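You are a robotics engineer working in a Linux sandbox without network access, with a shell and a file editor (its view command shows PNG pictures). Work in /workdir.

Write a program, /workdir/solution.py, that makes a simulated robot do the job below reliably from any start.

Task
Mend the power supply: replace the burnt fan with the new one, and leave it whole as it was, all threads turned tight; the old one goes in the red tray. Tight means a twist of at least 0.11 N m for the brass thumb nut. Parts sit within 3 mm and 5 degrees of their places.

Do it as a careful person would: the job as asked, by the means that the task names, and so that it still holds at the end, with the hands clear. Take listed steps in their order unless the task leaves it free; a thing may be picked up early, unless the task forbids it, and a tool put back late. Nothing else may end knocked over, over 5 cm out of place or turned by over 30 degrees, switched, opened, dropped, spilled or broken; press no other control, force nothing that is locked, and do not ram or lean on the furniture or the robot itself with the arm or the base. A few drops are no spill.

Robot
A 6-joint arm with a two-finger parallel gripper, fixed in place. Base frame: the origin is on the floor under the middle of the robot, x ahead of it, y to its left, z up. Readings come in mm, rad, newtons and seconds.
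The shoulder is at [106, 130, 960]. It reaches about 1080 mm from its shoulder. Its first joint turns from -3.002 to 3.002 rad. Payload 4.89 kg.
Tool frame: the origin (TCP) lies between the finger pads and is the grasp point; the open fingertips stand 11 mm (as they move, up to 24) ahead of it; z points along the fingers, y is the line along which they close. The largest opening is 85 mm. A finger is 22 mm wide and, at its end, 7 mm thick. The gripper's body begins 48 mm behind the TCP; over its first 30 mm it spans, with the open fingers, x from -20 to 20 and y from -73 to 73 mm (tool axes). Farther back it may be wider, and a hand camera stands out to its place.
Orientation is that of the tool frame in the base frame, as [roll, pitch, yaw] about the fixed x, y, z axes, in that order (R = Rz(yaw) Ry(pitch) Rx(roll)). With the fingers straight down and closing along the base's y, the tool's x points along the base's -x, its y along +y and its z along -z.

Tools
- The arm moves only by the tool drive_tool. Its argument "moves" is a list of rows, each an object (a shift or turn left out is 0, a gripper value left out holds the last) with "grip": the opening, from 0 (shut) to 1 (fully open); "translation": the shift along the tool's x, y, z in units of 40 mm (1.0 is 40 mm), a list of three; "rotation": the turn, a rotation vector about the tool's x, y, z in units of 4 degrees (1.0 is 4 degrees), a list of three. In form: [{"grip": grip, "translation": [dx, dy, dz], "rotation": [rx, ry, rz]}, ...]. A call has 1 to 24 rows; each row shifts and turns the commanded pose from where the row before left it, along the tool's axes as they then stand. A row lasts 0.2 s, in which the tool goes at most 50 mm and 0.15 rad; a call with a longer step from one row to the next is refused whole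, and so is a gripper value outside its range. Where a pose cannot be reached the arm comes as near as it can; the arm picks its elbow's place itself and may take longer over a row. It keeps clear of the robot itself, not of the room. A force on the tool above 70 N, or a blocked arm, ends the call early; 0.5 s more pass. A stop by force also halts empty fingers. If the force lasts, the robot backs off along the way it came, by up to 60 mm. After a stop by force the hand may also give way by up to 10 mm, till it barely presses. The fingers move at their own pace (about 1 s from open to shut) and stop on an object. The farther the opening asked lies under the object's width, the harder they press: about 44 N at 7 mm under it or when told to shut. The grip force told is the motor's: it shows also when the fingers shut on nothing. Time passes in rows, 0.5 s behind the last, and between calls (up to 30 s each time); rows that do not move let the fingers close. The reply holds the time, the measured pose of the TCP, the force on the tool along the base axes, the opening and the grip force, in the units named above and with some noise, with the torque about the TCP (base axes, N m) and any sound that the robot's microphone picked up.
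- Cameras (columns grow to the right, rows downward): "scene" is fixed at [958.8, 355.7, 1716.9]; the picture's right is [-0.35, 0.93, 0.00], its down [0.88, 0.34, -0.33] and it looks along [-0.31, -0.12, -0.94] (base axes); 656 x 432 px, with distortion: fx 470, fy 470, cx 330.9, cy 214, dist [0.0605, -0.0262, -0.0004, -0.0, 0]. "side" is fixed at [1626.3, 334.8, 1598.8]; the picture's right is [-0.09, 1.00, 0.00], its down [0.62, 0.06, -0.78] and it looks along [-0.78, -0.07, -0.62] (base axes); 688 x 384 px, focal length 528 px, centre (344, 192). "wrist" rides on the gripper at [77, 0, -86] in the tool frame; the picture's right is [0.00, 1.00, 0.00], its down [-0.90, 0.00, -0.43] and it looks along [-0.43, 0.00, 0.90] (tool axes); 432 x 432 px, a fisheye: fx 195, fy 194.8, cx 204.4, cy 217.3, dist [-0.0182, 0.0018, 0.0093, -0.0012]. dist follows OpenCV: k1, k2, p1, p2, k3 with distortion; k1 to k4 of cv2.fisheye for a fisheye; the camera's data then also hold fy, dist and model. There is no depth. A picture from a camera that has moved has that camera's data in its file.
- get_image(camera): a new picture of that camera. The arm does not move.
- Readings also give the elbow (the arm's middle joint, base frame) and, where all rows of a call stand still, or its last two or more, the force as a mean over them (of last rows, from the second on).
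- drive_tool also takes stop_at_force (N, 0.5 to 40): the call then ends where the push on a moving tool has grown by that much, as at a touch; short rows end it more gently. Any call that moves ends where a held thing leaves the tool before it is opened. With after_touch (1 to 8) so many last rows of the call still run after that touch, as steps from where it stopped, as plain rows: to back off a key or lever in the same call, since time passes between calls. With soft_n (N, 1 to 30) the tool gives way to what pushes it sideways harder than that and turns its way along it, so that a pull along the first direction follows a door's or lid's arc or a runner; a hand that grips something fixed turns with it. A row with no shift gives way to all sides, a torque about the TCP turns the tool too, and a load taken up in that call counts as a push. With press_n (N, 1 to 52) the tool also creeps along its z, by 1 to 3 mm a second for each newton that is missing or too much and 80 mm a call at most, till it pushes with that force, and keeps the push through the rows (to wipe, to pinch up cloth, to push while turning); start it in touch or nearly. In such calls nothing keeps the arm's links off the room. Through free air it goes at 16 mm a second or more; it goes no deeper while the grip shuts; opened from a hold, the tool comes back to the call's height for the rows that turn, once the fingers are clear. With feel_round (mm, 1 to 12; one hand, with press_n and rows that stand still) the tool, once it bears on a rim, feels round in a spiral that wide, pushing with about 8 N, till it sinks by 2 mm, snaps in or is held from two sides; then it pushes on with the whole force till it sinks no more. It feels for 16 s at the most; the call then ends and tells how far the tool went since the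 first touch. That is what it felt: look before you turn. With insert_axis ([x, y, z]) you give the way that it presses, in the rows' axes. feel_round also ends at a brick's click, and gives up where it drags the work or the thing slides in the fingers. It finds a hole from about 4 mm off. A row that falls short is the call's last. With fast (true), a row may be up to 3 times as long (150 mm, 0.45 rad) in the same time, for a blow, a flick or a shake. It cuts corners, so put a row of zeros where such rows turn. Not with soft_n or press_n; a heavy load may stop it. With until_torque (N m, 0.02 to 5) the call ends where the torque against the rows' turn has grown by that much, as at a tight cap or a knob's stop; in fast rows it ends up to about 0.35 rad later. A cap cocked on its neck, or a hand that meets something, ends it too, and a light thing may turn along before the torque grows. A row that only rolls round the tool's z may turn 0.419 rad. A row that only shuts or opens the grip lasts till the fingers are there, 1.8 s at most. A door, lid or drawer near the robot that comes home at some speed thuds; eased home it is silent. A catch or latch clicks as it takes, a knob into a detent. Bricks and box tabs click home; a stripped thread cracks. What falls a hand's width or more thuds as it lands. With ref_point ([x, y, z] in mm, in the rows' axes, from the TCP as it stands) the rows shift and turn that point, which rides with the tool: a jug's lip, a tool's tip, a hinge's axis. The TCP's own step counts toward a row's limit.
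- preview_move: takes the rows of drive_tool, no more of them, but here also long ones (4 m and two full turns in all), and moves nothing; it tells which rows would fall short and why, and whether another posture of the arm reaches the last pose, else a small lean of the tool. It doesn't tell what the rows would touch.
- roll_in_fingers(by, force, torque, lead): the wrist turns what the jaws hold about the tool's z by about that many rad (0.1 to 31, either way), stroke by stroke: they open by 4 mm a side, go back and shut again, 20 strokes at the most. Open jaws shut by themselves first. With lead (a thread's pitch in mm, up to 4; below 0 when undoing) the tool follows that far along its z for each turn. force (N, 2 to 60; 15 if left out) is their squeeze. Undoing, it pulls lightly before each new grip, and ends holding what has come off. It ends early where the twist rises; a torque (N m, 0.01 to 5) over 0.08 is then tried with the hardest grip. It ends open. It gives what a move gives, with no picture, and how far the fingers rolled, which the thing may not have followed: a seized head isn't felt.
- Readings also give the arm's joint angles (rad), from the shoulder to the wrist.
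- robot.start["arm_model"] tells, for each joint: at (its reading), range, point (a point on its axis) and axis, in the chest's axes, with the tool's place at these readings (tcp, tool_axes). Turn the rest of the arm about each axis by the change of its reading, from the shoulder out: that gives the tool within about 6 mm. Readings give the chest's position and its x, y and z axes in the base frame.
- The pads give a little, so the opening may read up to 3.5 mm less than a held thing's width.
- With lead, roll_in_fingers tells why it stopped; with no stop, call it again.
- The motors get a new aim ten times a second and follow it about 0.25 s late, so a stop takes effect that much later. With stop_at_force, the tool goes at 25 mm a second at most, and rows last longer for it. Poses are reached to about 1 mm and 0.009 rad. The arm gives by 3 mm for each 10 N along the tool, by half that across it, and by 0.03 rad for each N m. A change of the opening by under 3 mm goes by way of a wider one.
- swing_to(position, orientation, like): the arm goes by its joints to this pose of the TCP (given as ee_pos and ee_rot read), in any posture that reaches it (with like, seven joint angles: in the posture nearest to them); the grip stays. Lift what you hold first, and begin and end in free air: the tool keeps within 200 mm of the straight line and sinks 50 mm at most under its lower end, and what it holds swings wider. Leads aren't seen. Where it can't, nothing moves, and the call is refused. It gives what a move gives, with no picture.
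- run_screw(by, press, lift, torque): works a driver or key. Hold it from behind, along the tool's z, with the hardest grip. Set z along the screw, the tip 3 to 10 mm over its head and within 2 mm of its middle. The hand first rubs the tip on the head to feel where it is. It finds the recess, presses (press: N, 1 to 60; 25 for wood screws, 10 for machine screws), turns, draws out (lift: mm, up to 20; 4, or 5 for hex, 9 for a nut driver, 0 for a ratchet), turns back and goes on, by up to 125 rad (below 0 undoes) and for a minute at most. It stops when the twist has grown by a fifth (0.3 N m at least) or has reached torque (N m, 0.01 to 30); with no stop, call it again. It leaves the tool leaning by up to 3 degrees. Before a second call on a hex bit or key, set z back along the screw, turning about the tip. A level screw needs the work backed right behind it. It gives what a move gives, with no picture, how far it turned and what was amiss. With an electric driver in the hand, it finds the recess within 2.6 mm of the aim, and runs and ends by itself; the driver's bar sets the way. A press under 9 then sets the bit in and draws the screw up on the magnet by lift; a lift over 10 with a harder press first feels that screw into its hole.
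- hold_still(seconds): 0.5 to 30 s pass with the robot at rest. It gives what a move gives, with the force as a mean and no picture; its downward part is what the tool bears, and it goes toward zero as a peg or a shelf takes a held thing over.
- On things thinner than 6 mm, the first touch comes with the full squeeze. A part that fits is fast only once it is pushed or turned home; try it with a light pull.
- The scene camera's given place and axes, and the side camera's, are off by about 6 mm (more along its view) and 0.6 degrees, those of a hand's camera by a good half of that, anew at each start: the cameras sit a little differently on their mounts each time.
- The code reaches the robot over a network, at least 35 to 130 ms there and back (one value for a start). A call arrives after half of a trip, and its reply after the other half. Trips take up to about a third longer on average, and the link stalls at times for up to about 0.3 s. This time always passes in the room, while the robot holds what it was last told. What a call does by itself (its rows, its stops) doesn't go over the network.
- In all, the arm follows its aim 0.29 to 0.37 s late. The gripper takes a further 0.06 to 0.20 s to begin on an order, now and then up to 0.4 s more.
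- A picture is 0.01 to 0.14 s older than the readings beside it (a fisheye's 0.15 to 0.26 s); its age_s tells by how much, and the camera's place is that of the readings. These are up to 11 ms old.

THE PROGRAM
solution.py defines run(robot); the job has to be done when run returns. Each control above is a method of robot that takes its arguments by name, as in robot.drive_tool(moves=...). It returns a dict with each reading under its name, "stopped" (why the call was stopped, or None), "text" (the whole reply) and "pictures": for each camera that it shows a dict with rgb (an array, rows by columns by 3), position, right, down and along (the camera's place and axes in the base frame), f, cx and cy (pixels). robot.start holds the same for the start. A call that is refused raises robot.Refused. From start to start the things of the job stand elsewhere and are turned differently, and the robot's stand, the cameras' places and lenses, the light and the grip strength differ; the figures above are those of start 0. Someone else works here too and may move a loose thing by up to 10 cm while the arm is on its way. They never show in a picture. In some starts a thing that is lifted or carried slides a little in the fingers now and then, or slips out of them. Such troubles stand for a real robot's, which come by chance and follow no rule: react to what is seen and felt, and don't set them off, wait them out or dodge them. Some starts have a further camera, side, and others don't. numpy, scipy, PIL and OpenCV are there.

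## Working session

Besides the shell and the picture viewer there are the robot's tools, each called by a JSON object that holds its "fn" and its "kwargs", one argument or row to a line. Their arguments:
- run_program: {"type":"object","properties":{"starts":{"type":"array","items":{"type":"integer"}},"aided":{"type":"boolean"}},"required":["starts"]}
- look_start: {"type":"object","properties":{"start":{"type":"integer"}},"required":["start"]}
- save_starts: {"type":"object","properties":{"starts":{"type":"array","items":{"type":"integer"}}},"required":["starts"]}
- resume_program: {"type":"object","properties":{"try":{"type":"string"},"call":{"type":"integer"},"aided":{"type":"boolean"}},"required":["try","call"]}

Start 0 reads:
time: 0.0
ee_pos: [604.9, -49.0, 1096.4]
ee_rot: [3.141, 0.0, 3.141]
ft_force: [0.2, -0.2, 0.0]
wrist_torque: [-0.03, 0.02, 0.01]
width: 85.2
grasp_force: 0.0
joint angles: [-0.337, 0.096, 0.0, 1.588, 1.686, 1.571, -0.339]
elbow: [101.8, -3.7, 1384.3]
chest position: [0.0, -0.0, 959.9]
chest axes: [[1.0, 0.0004, 0.0], [-0.0004, 1.0, 0.0], [0.0, 0.0, 1.0]]
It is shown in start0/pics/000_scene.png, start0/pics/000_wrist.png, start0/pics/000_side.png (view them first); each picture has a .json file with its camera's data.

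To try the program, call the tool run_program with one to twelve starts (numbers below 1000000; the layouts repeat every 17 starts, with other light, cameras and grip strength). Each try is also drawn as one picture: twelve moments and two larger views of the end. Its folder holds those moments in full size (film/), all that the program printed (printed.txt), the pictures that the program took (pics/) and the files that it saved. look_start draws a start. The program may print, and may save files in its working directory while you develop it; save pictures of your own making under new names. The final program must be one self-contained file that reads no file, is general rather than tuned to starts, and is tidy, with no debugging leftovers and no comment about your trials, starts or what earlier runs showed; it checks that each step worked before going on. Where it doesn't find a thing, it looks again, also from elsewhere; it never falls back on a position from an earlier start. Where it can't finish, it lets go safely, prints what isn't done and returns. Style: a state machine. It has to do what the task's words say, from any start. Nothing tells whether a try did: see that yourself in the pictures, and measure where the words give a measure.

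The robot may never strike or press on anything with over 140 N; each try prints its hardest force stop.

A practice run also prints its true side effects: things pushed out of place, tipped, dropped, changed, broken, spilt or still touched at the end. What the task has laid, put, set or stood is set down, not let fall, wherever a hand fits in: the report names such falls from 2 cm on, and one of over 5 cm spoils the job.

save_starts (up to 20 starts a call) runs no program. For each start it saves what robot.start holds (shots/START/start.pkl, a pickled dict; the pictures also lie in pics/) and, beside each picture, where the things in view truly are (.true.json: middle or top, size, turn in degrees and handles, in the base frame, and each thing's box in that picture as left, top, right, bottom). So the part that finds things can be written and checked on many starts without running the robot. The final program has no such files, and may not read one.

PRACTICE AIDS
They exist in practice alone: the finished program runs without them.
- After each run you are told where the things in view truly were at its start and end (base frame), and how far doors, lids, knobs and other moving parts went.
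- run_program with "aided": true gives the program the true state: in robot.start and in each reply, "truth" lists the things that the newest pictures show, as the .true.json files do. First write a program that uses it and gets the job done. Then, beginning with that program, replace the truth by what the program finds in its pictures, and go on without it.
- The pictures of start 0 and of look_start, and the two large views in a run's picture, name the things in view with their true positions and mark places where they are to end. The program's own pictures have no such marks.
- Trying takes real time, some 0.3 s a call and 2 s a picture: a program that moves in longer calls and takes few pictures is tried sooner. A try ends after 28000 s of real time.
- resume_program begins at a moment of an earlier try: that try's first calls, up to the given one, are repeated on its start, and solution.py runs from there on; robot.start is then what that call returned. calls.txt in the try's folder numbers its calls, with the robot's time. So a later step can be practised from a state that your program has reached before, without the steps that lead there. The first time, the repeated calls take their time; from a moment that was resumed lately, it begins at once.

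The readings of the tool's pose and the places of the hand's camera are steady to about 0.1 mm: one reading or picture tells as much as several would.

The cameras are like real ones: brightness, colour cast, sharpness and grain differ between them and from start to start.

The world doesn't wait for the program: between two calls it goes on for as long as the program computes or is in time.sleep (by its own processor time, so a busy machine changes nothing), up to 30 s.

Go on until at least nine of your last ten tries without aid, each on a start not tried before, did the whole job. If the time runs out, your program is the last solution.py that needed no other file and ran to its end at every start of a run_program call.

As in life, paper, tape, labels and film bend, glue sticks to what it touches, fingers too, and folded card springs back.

```bash
cd /workdir; ls -laR . | head -50; cat start0/pics/*.json; nproc; free -g; python3 -c "import cv2, scipy, numpy; print(cv2.__version__, scipy.__version__, numpy.__version__)"
```

```text
.:
total 16
drwxr-xr-x  4 agent agent 4096 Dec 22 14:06 .
drwxr-xr-x 22 root  root  4096 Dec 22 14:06 ..
drwxr-xr-x  2 agent agent 4096 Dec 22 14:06 pics
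drwxr-xr-x  3 agent agent 4096 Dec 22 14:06 start0

./pics:
total 8
drwxr-xr-x 2 agent agent 4096 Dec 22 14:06 .
drwxr-xr-x 4 agent agent 4096 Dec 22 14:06 ..

./start0:
total 12
drwxr-xr-x 3 agent agent 4096 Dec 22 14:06 .
drwxr-xr-x 4 agent agent 4096 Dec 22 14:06 ..
drwxr-xr-x 2 agent agent 4096 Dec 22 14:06 pics

./start0/pics:
total 980
drwxr-xr-x 2 agent agent   4096 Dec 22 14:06 .
drwxr-xr-x 3 agent agent   4096 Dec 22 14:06 ..
-rw-r--r-- 1 agent agent    272 Jan  1  1970 000_scene.json
-rw-r--r-- 1 agent agent 348436 Jan  1  1970 000_scene.png
-rw-r--r-- 1 agent agent    195 Jan  1  1970 000_side.json
-rw-r--r-- 1 agent agent 389320 Jan  1  1970 000_side.png
-rw-r--r-- 1 agent agent    270 Jan  1  1970 000_wrist.json
-rw-r--r-- 1 agent agent 234627 Jan  1  1970 000_wrist.png
{"position": [958.8, 355.7, 1716.9], "right": [-0.3549, 0.9349, 0.0], "down": [0.8824, 0.335, -0.3305], "along": [-0.3089, -0.1173, -0.9438], "f": 470.0, "cx": 330.9, "cy": 214.0, "fy": 470.0, "dist": [0.0605, -0.0262, -0.0004, -0.0, 0], "model": "radial", "age_s": 0.128}{"position": [1626.3, 334.8, 1598.8], "right": [-0.0904, 0.9959, 0.0], "down": [0.622, 0.0565, -0.781], "along": [-0.7778, -0.0706, -0.6245], "f": 527.5, "cx": 344.0, "cy": 192.0, "age_s": 0.131}{"position": [526.8, -48.6, 1183.3], "right": [-0.0015, 1.0, 0.0012], "down": [0.9027, 0.0008, 0.4304], "along": [0.4304, 0.0017, -0.9027], "f": 195.0, "cx": 204.4, "cy": 217.3, "fy": 194.8, "dist": [-0.0182, 0.0018, 0.0093, -0.0012], "model": "fisheye", "age_s": 0.188}2
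               total        used        free      shared  buff/cache   available
Mem:               3           0           3           0           0           3
Swap:              0           0           0
4.12.0 1.16.1 2.3.5
```

View /workdir/start0/pics/000_scene.png

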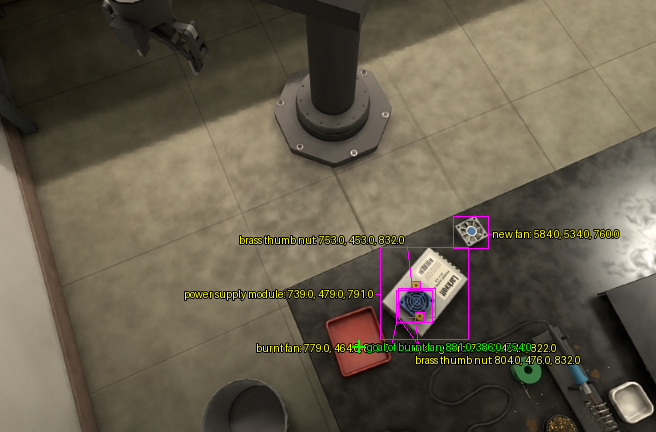

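View /workdir/start0/pics/000_wrist.png

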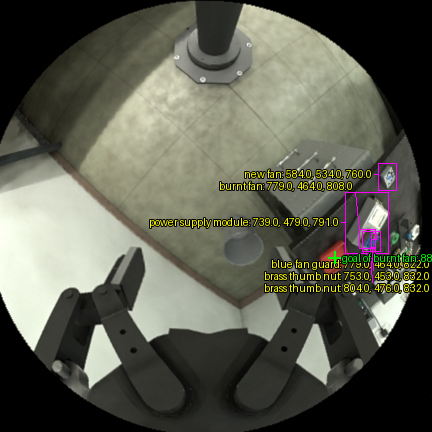

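View /workdir/start0/pics/000_side.png

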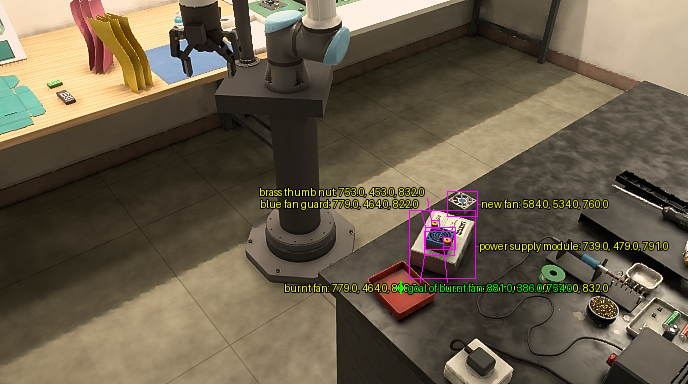

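{"fn": "save_starts", "kwargs": {
  "starts": [0,1,2,3,4,5,6,7,8,9,10,11,12,13,14,15,16]
}}

```text
shots/0: start.pkl, pics/000_scene.true.json, pics/000_wrist.true.json, pics/000_side.true.json
shots/1: start.pkl, pics/000_scene.true.json, pics/000_wrist.true.json, pics/000_side.true.json
shots/2: start.pkl, pics/000_scene.true.json, pics/000_wrist.true.json, pics/000_side.true.json
shots/3: start.pkl, pics/000_scene.true.json, pics/000_wrist.true.json, pics/000_side.true.json
shots/4: start.pkl, pics/000_scene.true.json, pics/000_wrist.true.json, pics/000_side.true.json
shots/5: start.pkl, pics/000_scene.true.json, pics/000_wrist.true.json, pics/000_side.true.json
shots/6: start.pkl, pics/000_scene.true.json, pics/000_wrist.true.json, pics/000_side.true.json
shots/7: start.pkl, pics/000_scene.true.json, pics/000_wrist.true.json, pics/000_side.true.json
shots/8: start.pkl, pics/000_scene.true.json, pics/000_wrist.true.json, pics/000_side.true.json
shots/9: start.pkl, pics/000_scene.true.json, pics/000_wrist.true.json, pics/000_side.true.json
shots/10: start.pkl, pics/000_scene.true.json, pics/000_wrist.true.json, pics/000_side.true.json
shots/11: start.pkl, pics/000_scene.true.json, pics/000_wrist.true.json, pics/000_side.true.json
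shots/12: start.pkl, pics/000_scene.true.json, pics/000_wrist.true.json, pics/000_side.true.json
shots/13: start.pkl, pics/000_scene.true.json, pics/000_wrist.true.json, pics/000_side.true.json
shots/14: start.pkl, pics/000_scene.true.json, pics/000_wrist.true.json, pics/000_side.true.json
shots/15: start.pkl, pics/000_scene.true.json, pics/000_wrist.true.json, pics/000_side.true.json
shots/16: start.pkl, pics/000_scene.true.json, pics/000_wrist.true.json, pics/000_side.true.json
```

```bash
cd /workdir; ls shots/0/pics shots/1/pics; python3 - <<'E'
import pickle, json
s=pickle.load(open('shots/0/start.pkl','rb'))
for k,v in s.items():
    if k=='pictures':
        for c,p in v.items():
            print(c,{a:(b if a!='rgb' else b.shape) for a,b in p.items()})
    else: print(k,v)
print(open('shots/0/pics/000_scene.true.json').read())
E
```

```text
shots/0/pics:
000_scene.json
000_scene.png
000_scene.true.json
000_side.json
000_side.png
000_side.true.json
000_wrist.json
000_wrist.png
000_wrist.true.json

shots/1/pics:
000_scene.json
000_scene.png
000_scene.true.json
000_side.json
000_side.png
000_side.true.json
000_wrist.json
000_wrist.png
000_wrist.true.json
stopped None
text time: 0.0
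ee_pos: [604.9, -49.0, 1096.4]
ee_rot: [3.141, 0.0, 3.141]
ft_force: [0.2, -0.2, 0.0]
wrist_torque: [-0.03, 0.02, 0.01]
width: 85.2
grasp_force: 0.0
joint angles: [-0.337, 0.096, 0.0, 1.588, 1.686, 1.571, -0.339]
elbow: [101.8, -3.7, 1384.3]
chest position: [0.0, -0.0, 959.9]
chest axes: [[1.0, 0.0004, 0.0], [-0.0004, 1.0, 0.0], [0.0, 0.0, 1.0]]
time 0.0
ee_pos [604.9, -49.0, 1096.4]
ee_rot [3.141, 0.0, 3.141]
ft_force [0.2, -0.2, 0.0]
wrist_torque [-0.03, 0.02, 0.01]
width 85.2
grasp_force 0.0
joint angles [-0.337, 0.096, 0.0, 1.588, 1.686, 1.571, -0.339]
elbow [101.8, -3.7, 1384.3]
chest position [0.0, -0.0, 959.9]
chest axes [[1.0, 0.0004, 0.0], [-0.0004, 1.0, 0.0], [0.0, 0.0, 1.0]]
scene {'position': array([ 958.8,  355.7, 1716.9]), 'right': array([-0.3549,  0.9349,  0.    ]), 'down': array([ 0.8824,  0.335 , -0.3305]), 'along': array([-0.3089, -0.1173, -0.9438]), 'f': 470.0, 'cx': 330.9, 'cy': 214.0, 'fy': 470.0, 'dist': array([ 0.0605, -0.0262, -0.0004, -0.    ,  0.    ]), 'model': 'radial', 'age_s': 0.128, 'rgb': (432, 656, 3)}
wrist {'position': array([ 526.8,  -48.6, 1183.3]), 'right': array([-0.0015,  1.    ,  0.0012]), 'down': array([9.027e-01, 8.000e-04, 4.304e-01]), 'along': array([ 0.4304,  0.0017, -0.9027]), 'f': 195.0, 'cx': 204.4, 'cy': 217.3, 'fy': 194.8, 'dist': array([-0.0182,  0.0018,  0.0093, -0.0012]), 'model': 'fisheye', 'age_s': 0.188, 'rgb': (432, 432, 3)}
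side {'position': array([1626.3,  334.8, 1598.8]), 'right': array([-0.0904,  0.9959,  0.    ]), 'down': array([ 0.622 ,  0.0565, -0.781 ]), 'along': array([-0.7778, -0.0706, -0.6245]), 'f': 527.5, 'cx': 344.0, 'cy': 192.0, 'age_s': 0.131, 'rgb': (384, 688, 3)}
arm_model {'at': [-0.33772, 0.09634, 0.0, 1.58877, 1.68564, 1.57062, -0.33807], 'range': [[-2.96706, 2.96706], [-1.65806, 1.95477], [0.0, 0.0], [0.03491, 2.86234], [-1.15192, 4.76475], [-2.96706, 2.96706], [-3.05433, 3.05433]], 'point': [[60.0, 0.0, 0.0], [105.7, 130.2, 0.0], [105.7, 130.2, 0.0], [100.9, -6.9, 423.0], [468.4, -136.0, 378.3], [510.4, -16.1, 378.3], [604.8, -49.3, 278.3]], 'axis': [[0.0, 0.0, 1.0], [0.3313, 0.9435, 0.0], [0.0, 0.0, 0.0], [0.3313, 0.9435, 0.0], [-0.3313, -0.9435, 0.0], [-0.9435, 0.3313, -0.0005], [0.0005, 0.0, -1.0]], 'slides': [False, False, False, False, False, False, False], 'tcp': [604.9, -49.3, 136.3], 'tool_axes': [[-1.0, -0.0003, -0.0005], [-0.0003, 1.0, 0.0], [0.0005, 0.0, -1.0]]}
{"time_s": 0.0, "things": [{"name": "power supply module", "centre": [739.0, 479.0, 791.0], "size": [164.0, 100.0, 83.0], "yaw": -21.0, "tilt": 0, "foot_top_z": [750.0, 833.0], "box": [380, 247, 468, 339]}, {"name": "new fan", "centre": [584.0, 534.0, 760.0], "size": [50.0, 50.0, 20.0], "yaw": -41.0, "tilt": 0, "foot_top_z": [750.0, 770.0], "box": [453, 216, 488, 248]}, {"name": "blue fan guard", "centre": [779.0, 464.0, 822.0], "size": [50.0, 50.0, 8.0], "yaw": -21.0, "tilt": 0, "foot_top_z": [818.0, 826.0], "box": [398, 288, 435, 317]}, {"name": "brass thumb nut", "centre": [753.0, 453.0, 832.0], "size": [16.0, 15.0, 12.0], "yaw": -21.0, "tilt": 0, "foot_top_z": [826.0, 838.0], "box": [411, 281, 420, 290]}, {"name": "brass thumb nut", "centre": [804.0, 476.0, 832.0], "size": [16.0, 15.0, 12.0], "yaw":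 -21.0, "tilt": 0, "foot_top_z": [826.0, 838.0], "box": [415, 312, 424, 321]}, {"name": "burnt fan", "centre": [779.0, 464.0, 808.0], "size": [50.0, 50.0, 20.0], "yaw": -21.0, "tilt": 0, "foot_top_z": [798.0, 818.0], "box": [396, 290, 432, 322]}, {"name": "red tray", "top": [881.0, 386.0, 754.0], "size": [88.0, 98.0], "yaw": -50.0}]}
```

```bash
cd /workdir; python3 - <<'E'
import pickle, json, cv2, numpy as np
ims=[]
for i in range(17):
    s=pickle.load(open(f'shots/{i}/start.pkl','rb'))
    t=json.load(open(f'shots/{i}/pics/000_scene.true.json'))
    print(i, s['ee_pos'], s['ee_rot'], s['joint angles'], s['chest position'], list(s['pictures']), s['pictures']['scene']['position'], s['pictures']['scene']['f'], s['pictures']['scene']['rgb'].shape, s['pictures']['wrist']['f'],s['pictures']['wrist']['rgb'].shape)
    for th in t['things']:
        print('    ',th['name'],th.get('centre',th.get('top')),th['size'],th['yaw'],th.get('foot_top_z'))
    ims.append(s['pictures']['scene']['rgb'])
E
```

```text
0 [604.9, -49.0, 1096.4] [3.141, 0.0, 3.141] [-0.337, 0.096, 0.0, 1.588, 1.686, 1.571, -0.339] [0.0, -0.0, 959.9] ['scene', 'wrist', 'side'] [ 958.8  355.7 1716.9] 470.0 (432, 656, 3) 195.0 (432, 432, 3)
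     power supply module [739.0, 479.0, 791.0] [164.0, 100.0, 83.0] -21.0 [750.0, 833.0]
     new fan [584.0, 534.0, 760.0] [50.0, 50.0, 20.0] -41.0 [750.0, 770.0]
     blue fan guard [779.0, 464.0, 822.0] [50.0, 50.0, 8.0] -21.0 [818.0, 826.0]
     brass thumb nut [753.0, 453.0, 832.0] [16.0, 15.0, 12.0] -21.0 [826.0, 838.0]
     brass thumb nut [804.0, 476.0, 832.0] [16.0, 15.0, 12.0] -21.0 [826.0, 838.0]
     burnt fan [779.0, 464.0, 808.0] [50.0, 50.0, 20.0] -21.0 [798.0, 818.0]
     red tray [881.0, 386.0, 754.0] [88.0, 98.0] -50.0 None
1 [416.6, 351.0, 1060.4] [3.141, 0.0, 3.141] [0.506, -0.003, 0.0, 1.785, 1.784, 1.571, 0.506] [-0.1, -0.1, 960.0] ['scene', 'wrist', 'side'] [ 502.8  566.2 1739. ] 572.9 (432, 656, 3) 195.0 (432, 432, 3)
     power supply module [717.0, 519.0, 791.0] [164.0, 100.0, 83.0] -48.0 [750.0, 833.0]
     new fan [497.0, 603.0, 760.0] [50.0, 50.0, 20.0] -44.0 [750.0, 770.0]
     blue fan guard [745.0, 488.0, 822.0] [50.0, 50.0, 8.0] -48.0 [818.0, 826.0]
     brass thumb nut [717.0, 490.0, 832.0] [16.0, 15.0, 12.0] -48.0 [826.0, 838.0]
     brass thumb nut [773.0, 487.0, 832.0] [16.0, 15.0, 12.0] -48.0 [826.0, 838.0]
     burnt fan [745.0, 488.0, 808.0] [50.0, 50.0, 20.0] -48.0 [798.0, 818.0]
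     red tray [855.0, 419.0, 754.0] [88.0, 98.0] -29.0 None
2 [108.6, 503.5, 1006.7] [-3.142, 0.0, -3.141] [1.206, 0.047, 0.0, 1.878, 1.925, 1.571, 1.206] [-0.0, -0.0, 960.0] ['scene', 'wrist', 'side'] [ 364.4  663.3 1728.1] 572.9 (432, 656, 3) 195.0 (432, 432, 3)
     power supply module [659.0, 522.0, 791.0] [164.0, 100.0, 83.0] -44.0 [750.0, 833.0]
     new fan [566.0, 644.0, 760.0] [50.0, 50.0, 20.0] -134.0 [750.0, 770.0]
     blue fan guard [689.0, 493.0, 822.0] [50.0, 50.0, 8.0] -44.0 [818.0, 826.0]
     brass thumb nut [661.0, 492.0, 832.0] [16.0, 15.0, 12.0] -44.0 [826.0, 838.0]
     brass thumb nut [717.0, 493.0, 832.0] [16.0, 15.0, 12.0] -44.0 [826.0, 838.0]
     burnt fan [689.0, 493.0, 808.0] [50.0, 50.0, 20.0] -44.0 [798.0, 818.0]
     red tray [722.0, 349.0, 754.0] [88.0, 98.0] -41.0 None
3 [112.8, 543.6, 1058.9] [3.142, 0.0, 3.142] [1.225, 0.108, 0.0, 1.672, 1.782, 1.571, 1.225] [-0.1, -0.0, 960.1] ['scene', 'wrist', 'side'] [ 644.3  587.7 1735.9] 483.7 (432, 656, 3) 195.0 (432, 432, 3)
     power supply module [591.0, 567.0, 791.0] [164.0, 100.0, 83.0] -31.0 [750.0, 833.0]
     new fan [404.0, 730.0, 760.0] [50.0, 50.0, 20.0] 124.0 [750.0, 770.0]
     blue fan guard [628.0, 545.0, 822.0] [50.0, 50.0, 8.0] -31.0 [818.0, 826.0]
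     brass thumb nut [600.0, 538.0, 832.0] [16.0, 15.0, 12.0] -31.0 [826.0, 838.0]
     brass thumb nut [655.0, 552.0, 832.0] [16.0, 15.0, 12.0] -31.0 [826.0, 838.0]
     burnt fan [628.0, 545.0, 808.0] [50.0, 50.0, 20.0] -31.0 [798.0, 818.0]
     red tray [702.0, 398.0, 754.0] [88.0, 98.0] -30.0 None
4 [174.1, 417.3, 1061.1] [3.142, 0.0, -3.141] [0.99, -0.173, 0.0, 1.937, 1.765, 1.571, 0.99] [-0.0, -0.2, 960.0] ['scene', 'wrist', 'side'] [ 653.1  735.  1694.4] 547.9 (432, 656, 3) 195.0 (432, 432, 3)
     power supply module [673.0, 532.0, 791.0] [164.0, 100.0, 83.0] -28.0 [750.0, 833.0]
     new fan [496.0, 723.0, 760.0] [50.0, 50.0, 20.0] 47.0 [750.0, 770.0]
     blue fan guard [711.0, 512.0, 822.0] [50.0, 50.0, 8.0] -28.0 [818.0, 826.0]
     brass thumb nut [683.0, 504.0, 832.0] [16.0, 15.0, 12.0] -28.0 [826.0, 838.0]
     brass thumb nut [738.0, 520.0, 832.0] [16.0, 15.0, 12.0] -28.0 [826.0, 838.0]
     burnt fan [711.0, 512.0, 808.0] [50.0, 50.0, 20.0] -28.0 [798.0, 818.0]
     red tray [783.0, 399.0, 754.0] [88.0, 98.0] -45.0 None
5 [593.5, 190.3, 1053.2] [3.142, 0.0, -3.141] [0.103, 0.159, 0.0, 1.628, 1.787, 1.571, 0.103] [-0.1, 0.2, 960.0] ['scene', 'wrist', 'side'] [ 693.5  542.  1717.4] 547.5 (432, 656, 3) 195.0 (432, 432, 3)
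     power supply module [577.0, 544.0, 791.0] [164.0, 100.0, 83.0] -49.0 [750.0, 833.0]
     new fan [524.0, 698.0, 760.0] [50.0, 50.0, 20.0] 86.0 [750.0, 770.0]
     blue fan guard [605.0, 512.0, 822.0] [50.0, 50.0, 8.0] -49.0 [818.0, 826.0]
     brass thumb nut [576.0, 514.0, 832.0] [16.0, 15.0, 12.0] -49.0 [826.0, 838.0]
     brass thumb nut [633.0, 510.0, 832.0] [16.0, 15.0, 12.0] -49.0 [826.0, 838.0]
     burnt fan [605.0, 512.0, 808.0] [50.0, 50.0, 20.0] -49.0 [798.0, 818.0]
     red tray [785.0, 456.0, 754.0] [88.0, 98.0] -47.0 None
     red tray [785.0, 456.0, 761.0] [100.0, 110.0, 22.0] -47.0 [750.0, 772.0]
6 [404.1, -168.9, 1056.6] [-3.14, 0.0, -3.142] [-0.813, -0.304, 0.0, 2.047, 1.744, 1.573, -0.813] [0.0, -0.0, 959.9] ['scene', 'wrist', 'side'] [ 754.9    2.8 1813.5] 475.8 (432, 656, 3) 195.0 (432, 432, 3)
     power supply module [908.0, -87.0, 791.0] [164.0, 100.0, 83.0] -128.0 [750.0, 833.0]
     new fan [939.0, 168.0, 760.0] [50.0, 50.0, 20.0] 42.0 [750.0, 770.0]
     blue fan guard [882.0, -120.0, 822.0] [50.0, 50.0, 8.0] -128.0 [818.0, 826.0]
     brass thumb nut [878.0, -92.0, 832.0] [16.0, 15.0, 12.0] -128.0 [826.0, 838.0]
     brass thumb nut [885.0, -148.0, 832.0] [16.0, 15.0, 12.0] -128.0 [826.0, 838.0]
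     burnt fan [882.0, -120.0, 808.0] [50.0, 50.0, 20.0] -128.0 [798.0, 818.0]
     red tray [939.0, -278.0, 754.0] [88.0, 98.0] -87.0 None
7 [553.0, 89.6, 1011.1] [-3.141, 0.0, -3.14] [-0.091, 0.031, 0.0, 1.881, 1.913, 1.571, -0.093] [-0.0, -0.1, 960.0] ['scene', 'wrist', 'side'] [ 666.8  559.6 1717.7] 550.9 (432, 656, 3) 195.0 (432, 432, 3)
     power supply module [592.0, 570.0, 791.0] [164.0, 100.0, 83.0] -55.0 [750.0, 833.0]
     new fan [527.0, 734.0, 760.0] [50.0, 50.0, 20.0] -108.0 [750.0, 770.0]
     blue fan guard [616.0, 536.0, 822.0] [50.0, 50.0, 8.0] -55.0 [818.0, 826.0]
     brass thumb nut [588.0, 541.0, 832.0] [16.0, 15.0, 12.0] -55.0 [826.0, 838.0]
     brass thumb nut [644.0, 531.0, 832.0] [16.0, 15.0, 12.0] -55.0 [826.0, 838.0]
     burnt fan [616.0, 536.0, 808.0] [50.0, 50.0, 20.0] -55.0 [798.0, 818.0]
     red tray [759.0, 459.0, 754.0] [88.0, 98.0] -29.0 None
8 [565.3, -127.0, 1099.6] [-3.141, 0.0, 3.141] [-0.506, 0.033, 0.0, 1.648, 1.681, 1.571, -0.508] [0.1, 0.1, 959.9] ['scene', 'wrist', 'side'] [ 548.4  -11.9 1789.1] 572.9 (432, 656, 3) 195.0 (432, 432, 3)
     power supply module [706.0, 430.0, 791.0] [164.0, 100.0, 83.0] -54.0 [750.0, 833.0]
     new fan [486.0, 627.0, 760.0] [50.0, 50.0, 20.0] 84.0 [750.0, 770.0]
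     blue fan guard [731.0, 396.0, 822.0] [50.0, 50.0, 8.0] -54.0 [818.0, 826.0]
     brass thumb nut [703.0, 400.0, 832.0] [16.0, 15.0, 12.0] -54.0 [826.0, 838.0]
     brass thumb nut [759.0, 392.0, 832.0] [16.0, 15.0, 12.0] -54.0 [826.0, 838.0]
     burnt fan [731.0, 396.0, 808.0] [50.0, 50.0, 20.0] -54.0 [798.0, 818.0]
     red tray [847.0, 335.0, 754.0] [88.0, 98.0] -42.0 None
9 [298.6, 522.3, 1011.4] [-3.141, 0.0, -3.14] [0.906, 0.204, 0.0, 1.686, 1.89, 1.571, 0.906] [-0.1, 0.1, 960.0] ['scene', 'wrist', 'side'] [ 648.4  681.9 1708.1] 558.1 (432, 656, 3) 195.0 (432, 432, 3)
     power supply module [543.0, 513.0, 791.0] [164.0, 100.0, 83.0] -31.0 [750.0, 833.0]
     new fan [452.0, 759.0, 760.0] [50.0, 50.0, 20.0] -32.0 [750.0, 770.0]
     blue fan guard [579.0, 491.0, 822.0] [50.0, 50.0, 8.0] -31.0 [818.0, 826.0]
     brass thumb nut [552.0, 484.0, 832.0] [16.0, 15.0, 12.0] -31.0 [826.0, 838.0]
     brass thumb nut [607.0, 498.0, 832.0] [16.0, 15.0, 12.0] -31.0 [826.0, 838.0]
     burnt fan [579.0, 491.0, 808.0] [50.0, 50.0, 20.0] -31.0 [798.0, 818.0]
     red tray [723.0, 441.0, 754.0] [88.0, 98.0] -55.0 None
10 [515.4, -13.8, 1012.6] [3.142, 0.0, -3.14] [-0.33, -0.082, 0.0, 1.988, 1.906, 1.571, -0.33] [0.0, -0.1, 960.1] ['scene', 'wrist', 'side'] [ 426.6  483.4 1768.2] 552.8 (432, 656, 3) 195.0 (432, 432, 3)
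     power supply module [689.0, 576.0, 791.0] [164.0, 100.0, 83.0] -49.0 [750.0, 833.0]
     new fan [535.0, 686.0, 760.0] [50.0, 50.0, 20.0] -27.0 [750.0, 770.0]
     blue fan guard [716.0, 544.0, 822.0] [50.0, 50.0, 8.0] -49.0 [818.0, 826.0]
     brass thumb nut [688.0, 546.0, 832.0] [16.0, 15.0, 12.0] -49.0 [826.0, 838.0]
     brass thumb nut [745.0, 542.0, 832.0] [16.0, 15.0, 12.0] -49.0 [826.0, 838.0]
     burnt fan [716.0, 544.0, 808.0] [50.0, 50.0, 20.0] -49.0 [798.0, 818.0]
     red tray [787.0, 420.0, 754.0] [88.0, 98.0] -48.0 None
11 [508.4, 244.2, 1110.1] [3.141, 0.0, -3.142] [0.234, 0.003, 0.0, 1.651, 1.656, 1.571, 0.232] [-0.2, -0.1, 960.0] ['scene', 'wrist', 'side'] [ 246.8  519.1 1668.3] 482.3 (432, 656, 3) 195.0 (432, 432, 3)
     power supply module [568.0, 531.0, 791.0] [164.0, 100.0, 83.0] -22.0 [750.0, 833.0]
     new fan [422.0, 669.0, 760.0] [50.0, 50.0, 20.0] -20.0 [750.0, 770.0]
     blue fan guard [607.0, 515.0, 822.0] [50.0, 50.0, 8.0] -22.0 [818.0, 826.0]
     brass thumb nut [581.0, 504.0, 832.0] [16.0, 15.0, 12.0] -22.0 [826.0, 838.0]
     brass thumb nut [633.0, 527.0, 832.0] [16.0, 15.0, 12.0] -22.0 [826.0, 838.0]
     burnt fan [607.0, 515.0, 808.0] [50.0, 50.0, 20.0] -22.0 [798.0, 818.0]
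     red tray [694.0, 385.0, 754.0] [88.0, 98.0] -55.0 None
     red tray [694.0, 385.0, 761.0] [100.0, 110.0, 22.0] -55.0 [750.0, 772.0]
12 [89.5, 456.0, 1041.5] [-3.142, 0.0, -3.141] [1.21, -0.099, 0.0, 1.927, 1.827, 1.571, 1.21] [-0.1, 0.0, 959.9] ['scene', 'wrist', 'side'] [ 389.6  771.9 1721.3] 572.9 (432, 656, 3) 195.0 (432, 432, 3)
     power supply module [549.0, 544.0, 791.0] [164.0, 100.0, 83.0] -71.0 [750.0, 833.0]
     new fan [429.0, 701.0, 760.0] [50.0, 50.0, 20.0] 58.0 [750.0, 770.0]
     blue fan guard [563.0, 504.0, 822.0] [50.0, 50.0, 8.0] -71.0 [818.0, 826.0]
     brass thumb nut [538.0, 517.0, 832.0] [16.0, 15.0, 12.0] -71.0 [826.0, 838.0]
     brass thumb nut [588.0, 492.0, 832.0] [16.0, 15.0, 12.0] -71.0 [826.0, 838.0]
     burnt fan [563.0, 504.0, 808.0] [50.0, 50.0, 20.0] -71.0 [798.0, 818.0]
     red tray [728.0, 441.0, 754.0] [88.0, 98.0] -34.0 None
13 [545.7, 329.9, 1054.0] [-3.141, 0.0, 3.142] [0.367, 0.208, 0.0, 1.567, 1.777, 1.571, 0.367] [0.0, 0.1, 960.2] ['scene', 'wrist', 'side'] [ 513.6  665.7 1644.8] 572.9 (432, 656, 3) 195.0 (432, 432, 3)
     power supply module [712.0, 498.0, 791.0] [164.0, 100.0, 83.0] -25.0 [750.0, 833.0]
     new fan [575.0, 594.0, 760.0] [50.0, 50.0, 20.0] 137.0 [750.0, 770.0]
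     blue fan guard [751.0, 481.0, 822.0] [50.0, 50.0, 8.0] -25.0 [818.0, 826.0]
     brass thumb nut [724.0, 471.0, 832.0] [16.0, 15.0, 12.0] -25.0 [826.0, 838.0]
     brass thumb nut [777.0, 491.0, 832.0] [16.0, 15.0, 12.0] -25.0 [826.0, 838.0]
     burnt fan [751.0, 481.0, 808.0] [50.0, 50.0, 20.0] -25.0 [798.0, 818.0]
     red tray [809.0, 344.0, 754.0] [88.0, 98.0] -57.0 None
     red tray [809.0, 344.0, 761.0] [100.0, 110.0, 22.0] -57.0 [750.0, 772.0]
14 [542.8, 140.3, 1080.5] [-3.142, 0.0, 3.141] [0.012, -0.005, 0.0, 1.737, 1.731, 1.571, 0.012] [-0.2, -0.0, 960.1] ['scene', 'wrist', 'side'] [ 716.5  222.  1708.6] 572.9 (432, 656, 3) 195.0 (432, 432, 3)
     power supply module [641.0, 512.0, 791.0] [164.0, 100.0, 83.0] -27.0 [750.0, 833.0]
     new fan [567.0, 420.0, 760.0] [50.0, 50.0, 20.0] -136.0 [750.0, 770.0]
     blue fan guard [678.0, 492.0, 822.0] [50.0, 50.0, 8.0] -27.0 [818.0, 826.0]
     brass thumb nut [651.0, 484.0, 832.0] [16.0, 15.0, 12.0] -27.0 [826.0, 838.0]
     brass thumb nut [705.0, 501.0, 832.0] [16.0, 15.0, 12.0] -27.0 [826.0, 838.0]
     burnt fan [678.0, 492.0, 808.0] [50.0, 50.0, 20.0] -27.0 [798.0, 818.0]
     red tray [823.0, 357.0, 754.0] [88.0, 98.0] -42.0 None
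15 [93.0, 487.2, 1101.0] [3.141, 0.0, 3.142] [1.225, -0.047, 0.0, 1.724, 1.677, 1.571, 1.225] [-0.0, 0.0, 960.1] ['scene', 'wrist', 'side'] [ 684.6  328.5 1722.6] 443.5 (432, 656, 3) 195.0 (432, 432, 3)
     power supply module [572.0, 597.0, 791.0] [164.0, 100.0, 83.0] -6.0 [750.0, 833.0]
     new fan [431.0, 795.0, 760.0] [50.0, 50.0, 20.0] 61.0 [750.0, 770.0]
     blue fan guard [614.0, 593.0, 822.0] [50.0, 50.0, 8.0] -6.0 [818.0, 826.0]
     brass thumb nut [592.0, 575.0, 832.0] [16.0, 15.0, 12.0] -6.0 [826.0, 838.0]
     brass thumb nut [636.0, 611.0, 832.0] [16.0, 15.0, 12.0] -6.0 [826.0, 838.0]
     burnt fan [614.0, 593.0, 808.0] [50.0, 50.0, 20.0] -6.0 [798.0, 818.0]
     red tray [722.0, 488.0, 754.0] [88.0, 98.0] -41.0 None
16 [250.5, 594.6, 1055.2] [-3.141, 0.0, -3.142] [1.044, 0.297, 0.0, 1.452, 1.749, 1.571, 1.044] [-0.0, -0.1, 959.7] ['scene', 'wrist', 'side'] [ 756.3  307.7 1753.8] 483.1 (432, 656, 3) 195.0 (432, 432, 3)
     power supply module [703.0, 510.0, 791.0] [164.0, 100.0, 83.0] -13.0 [750.0, 833.0]
     new fan [655.0, 669.0, 760.0] [50.0, 50.0, 20.0] -16.0 [750.0, 770.0]
     blue fan guard [744.0, 500.0, 822.0] [50.0, 50.0, 8.0] -13.0 [818.0, 826.0]
     brass thumb nut [720.0, 485.0, 832.0] [16.0, 15.0, 12.0] -13.0 [826.0, 838.0]
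     brass thumb nut [768.0, 515.0, 832.0] [16.0, 15.0, 12.0] -13.0 [826.0, 838.0]
     burnt fan [744.0, 500.0, 808.0] [50.0, 50.0, 20.0] -13.0 [798.0, 818.0]
     red tray [892.0, 438.0, 754.0] [88.0, 98.0] -39.0 None
```

```bash
cd /workdir; mkdir -p v; python3 - <<'E'
import pickle, json, cv2, numpy as np
ims=[]
for i in range(17):
    s=pickle.load(open(f'shots/{i}/start.pkl','rb'))
    im=s['pictures']['scene']['rgb'][:,:,::-1].copy()
    cv2.putText(im,str(i),(10,30),0,1,(0,255,255),2)
    ims.append(im)
ims.append(np.zeros_like(im))
for k in range(2):
    a=ims[k*9:k*9+9]
    cv2.imwrite(f'v/m{k}.png',np.vstack([np.hstack(a[r*3:r*3+3]) for r in range(3)]))
E
```

```text
(no output)
```

View /workdir/v/m0.png

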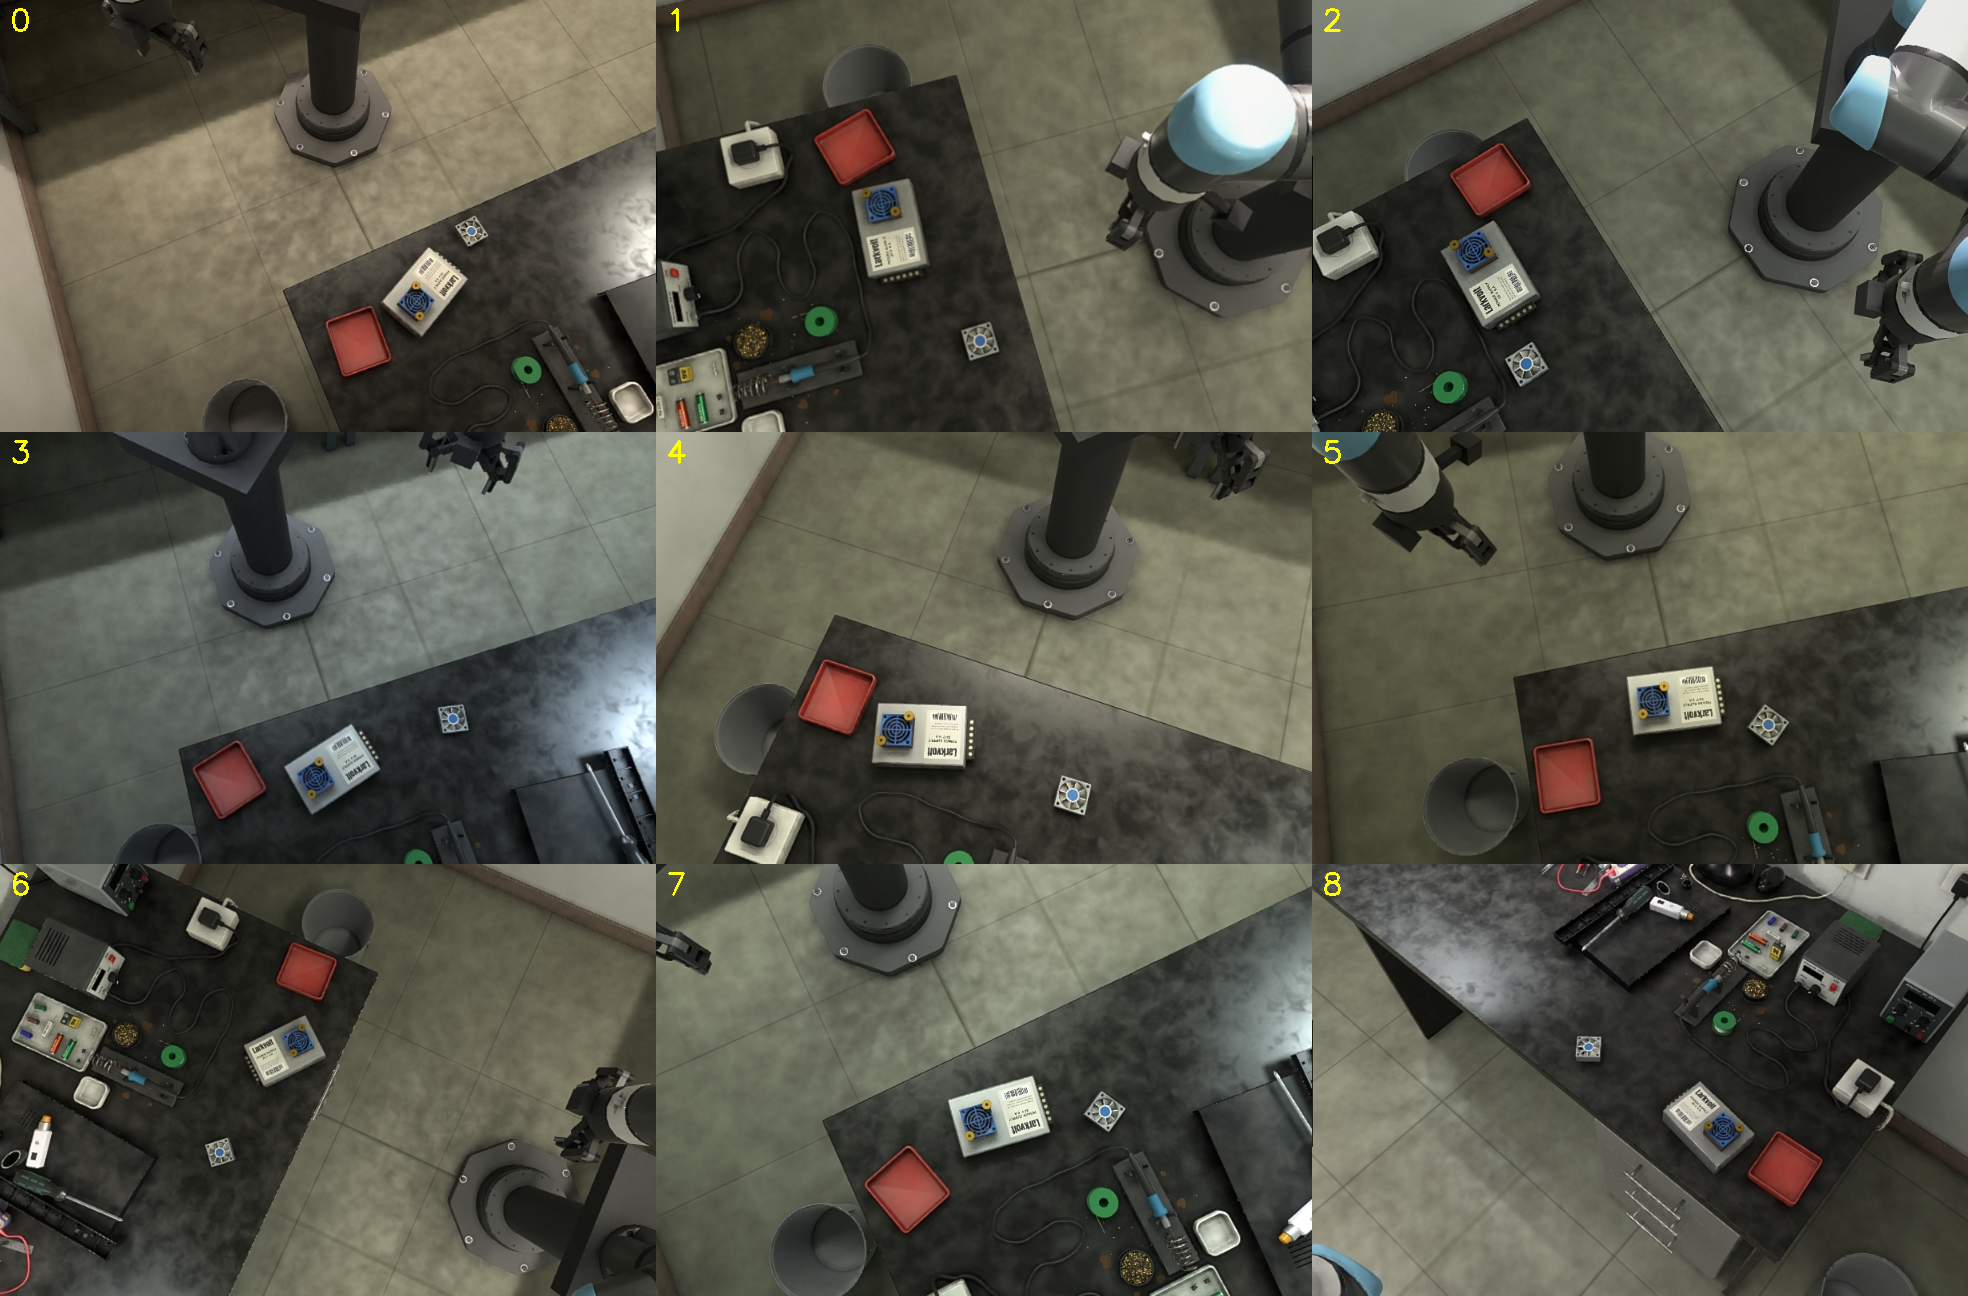

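View /workdir/v/m1.png

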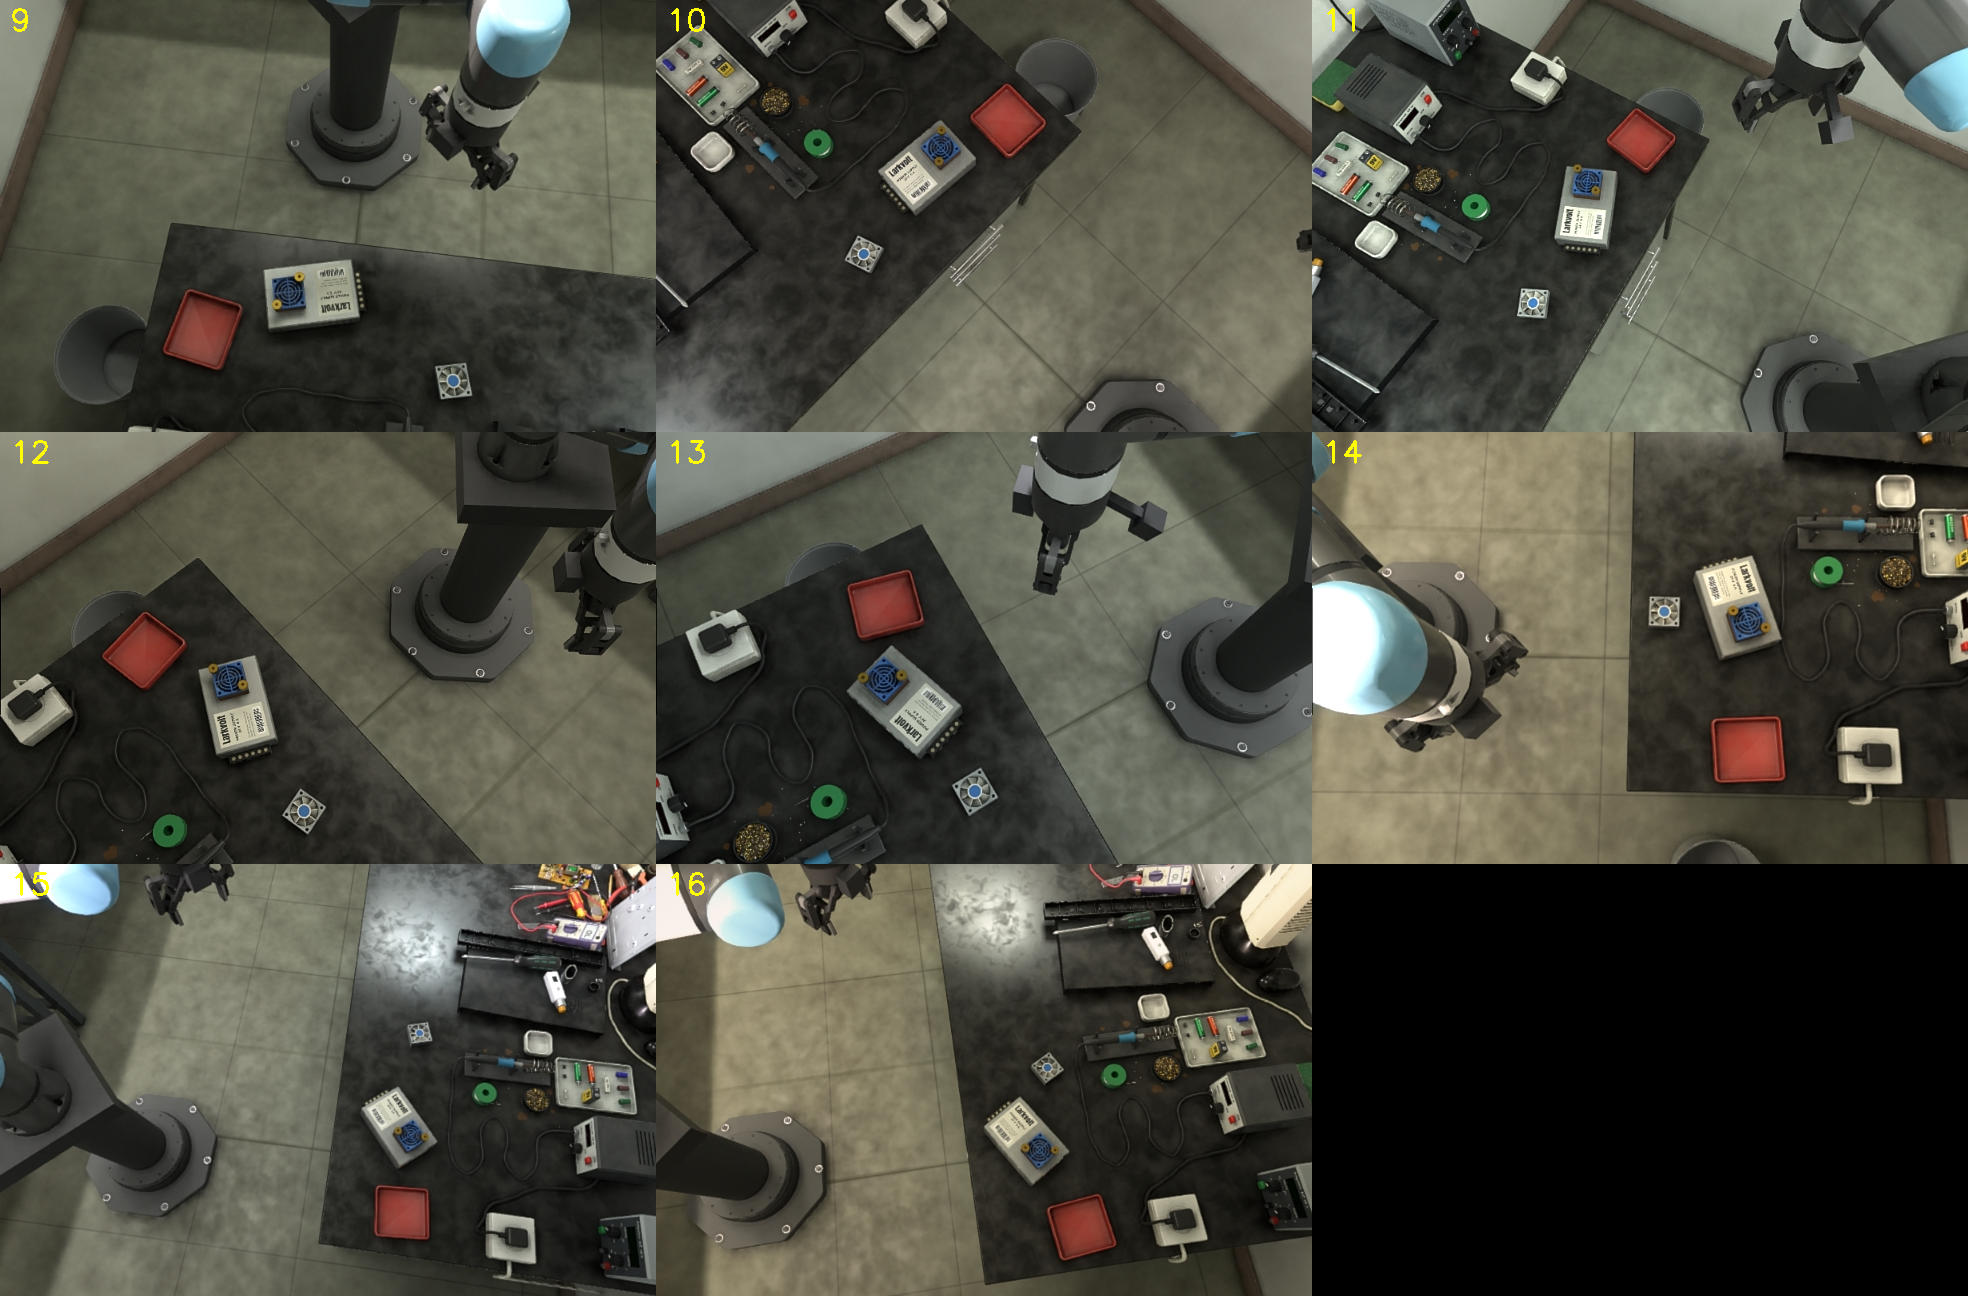

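```bash
cd /workdir; mkdir -p dev; cat > dev/base.py <<'E'
import numpy as np, cv2, pickle, time, os
from scipy.spatial.transform import Rotation as Rot

def down(yaw, lean=0.0):
    """Tool axes with the fingers down; the tool's x (camera side) points to yaw."""
    c, s = np.cos(yaw), np.sin(yaw)
    R = np.array([[c, s, 0], [s, -c, 0], [0, 0, -1.0]])
    return R @ Rot.from_rotvec([0, lean, 0]).as_matrix()

class Arm:
    def __init__(s, robot):
        s.r = robot; s.last = robot.start; s.log = []
    def take(s, rep, tag=''):
        s.last = rep
        print(tag, 't', rep['time'], 'pos', rep['ee_pos'], 'rot', rep['ee_rot'], 'F', rep['ft_force'], 'T', rep['wrist_torque'], 'w', rep['width'], 'g', rep['grasp_force'], 'j7', rep['joint angles'][-1], 'stop', rep['stopped'], list(rep.get('pictures', {})))
        return rep
    @property
    def p(s): return np.array(s.last['ee_pos'], float)
    @property
    def R(s): return Rot.from_euler('xyz', s.last['ee_rot']).as_matrix()
    def rows(s, p, R, step=40, turn=0.13, grip=None):
        p0, R0 = s.p, s.R
        rv = Rot.from_matrix(R0.T @ R).as_rotvec()
        n = int(max(1, np.ceil(np.linalg.norm(p - p0) / step), np.ceil(np.linalg.norm(rv) / turn)))
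        rows = []
        for i in range(n):
            Ri = R0 @ Rot.from_rotvec(rv * i / n).as_matrix()
            row = dict(translation=list(map(float, Ri.T @ (p - p0) / n / 40)), rotation=list(map(float, np.degrees(rv) / n / 4)))
            if grip is not None: row['grip'] = float(grip)
            rows.append(row)
        return rows
    def go(s, p, R=None, step=40, grip=None, tag='go', **kw):
        p = np.array(p, float)
        R = s.R if R is None else R
        rows = s.rows(p, R, step, grip=grip)
        for i in range(0, len(rows), 24):
            s.take(s.r.drive_tool(moves=rows[i:i + 24], **kw), tag)
        print('    err', np.round(s.p - p, 2), np.round(Rot.from_matrix(s.R @ R.T).as_rotvec(), 4))
        return s.last
    def grip(s, w):
        return s.take(s.r.drive_tool(moves=[dict(grip=float(w / 85))]), 'grip')
    def shot(s, cam='wrist', tag=''):
        rep = s.r.get_image(camera=cam)
        s.log.append((tag, rep))
        return rep
    def dump(s, name='log.pkl'):
        pickle.dump(s.log, open(name, 'wb'))
E
cat > dev/e1.py <<'E'
def run(robot):
    a = Arm(robot)
    print(os.getcwd())
    T = robot.start['truth']
    print(T)
    things = T if isinstance(T, list) else T['things']
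    by = lambda n: [t for t in things if t['name'] == n]
    g = by('blue fan guard')[0]
    c = np.array(g['centre']); y = np.radians(g['yaw'])
    a.go([c[0], c[1], 1000], down(np.pi))
    print(a.last['text'])
    r = a.shot(); print(r.keys(), r['text'])
    for k, yaw in enumerate([np.pi, np.pi + y, np.pi / 2 + y, 1.5 * np.pi + y]):
        a.go([c[0], c[1], 900], down(yaw))
        a.shot(tag='a%d' % k)
        a.go([c[0], c[1], 900], down(yaw))
        a.go([c[0], c[1], 900], down(yaw))
        a.go([c[0], c[1], 865], down(yaw))
        a.shot(tag='b%d' % k)
    f = np.array(by('new fan')[0]['centre'])
    a.go([c[0], c[1], 900], down(np.pi))
    a.go([f[0], f[1], 900], down(np.pi))
    a.shot(tag='f')
    a.go([f[0], f[1], 800], down(np.pi))
    a.shot(tag='f')
    a.go([f[0], f[1], 900], down(np.pi))
    a.dump()
E
cat dev/base.py dev/e1.py > solution.py
```

```text
(no output)
```

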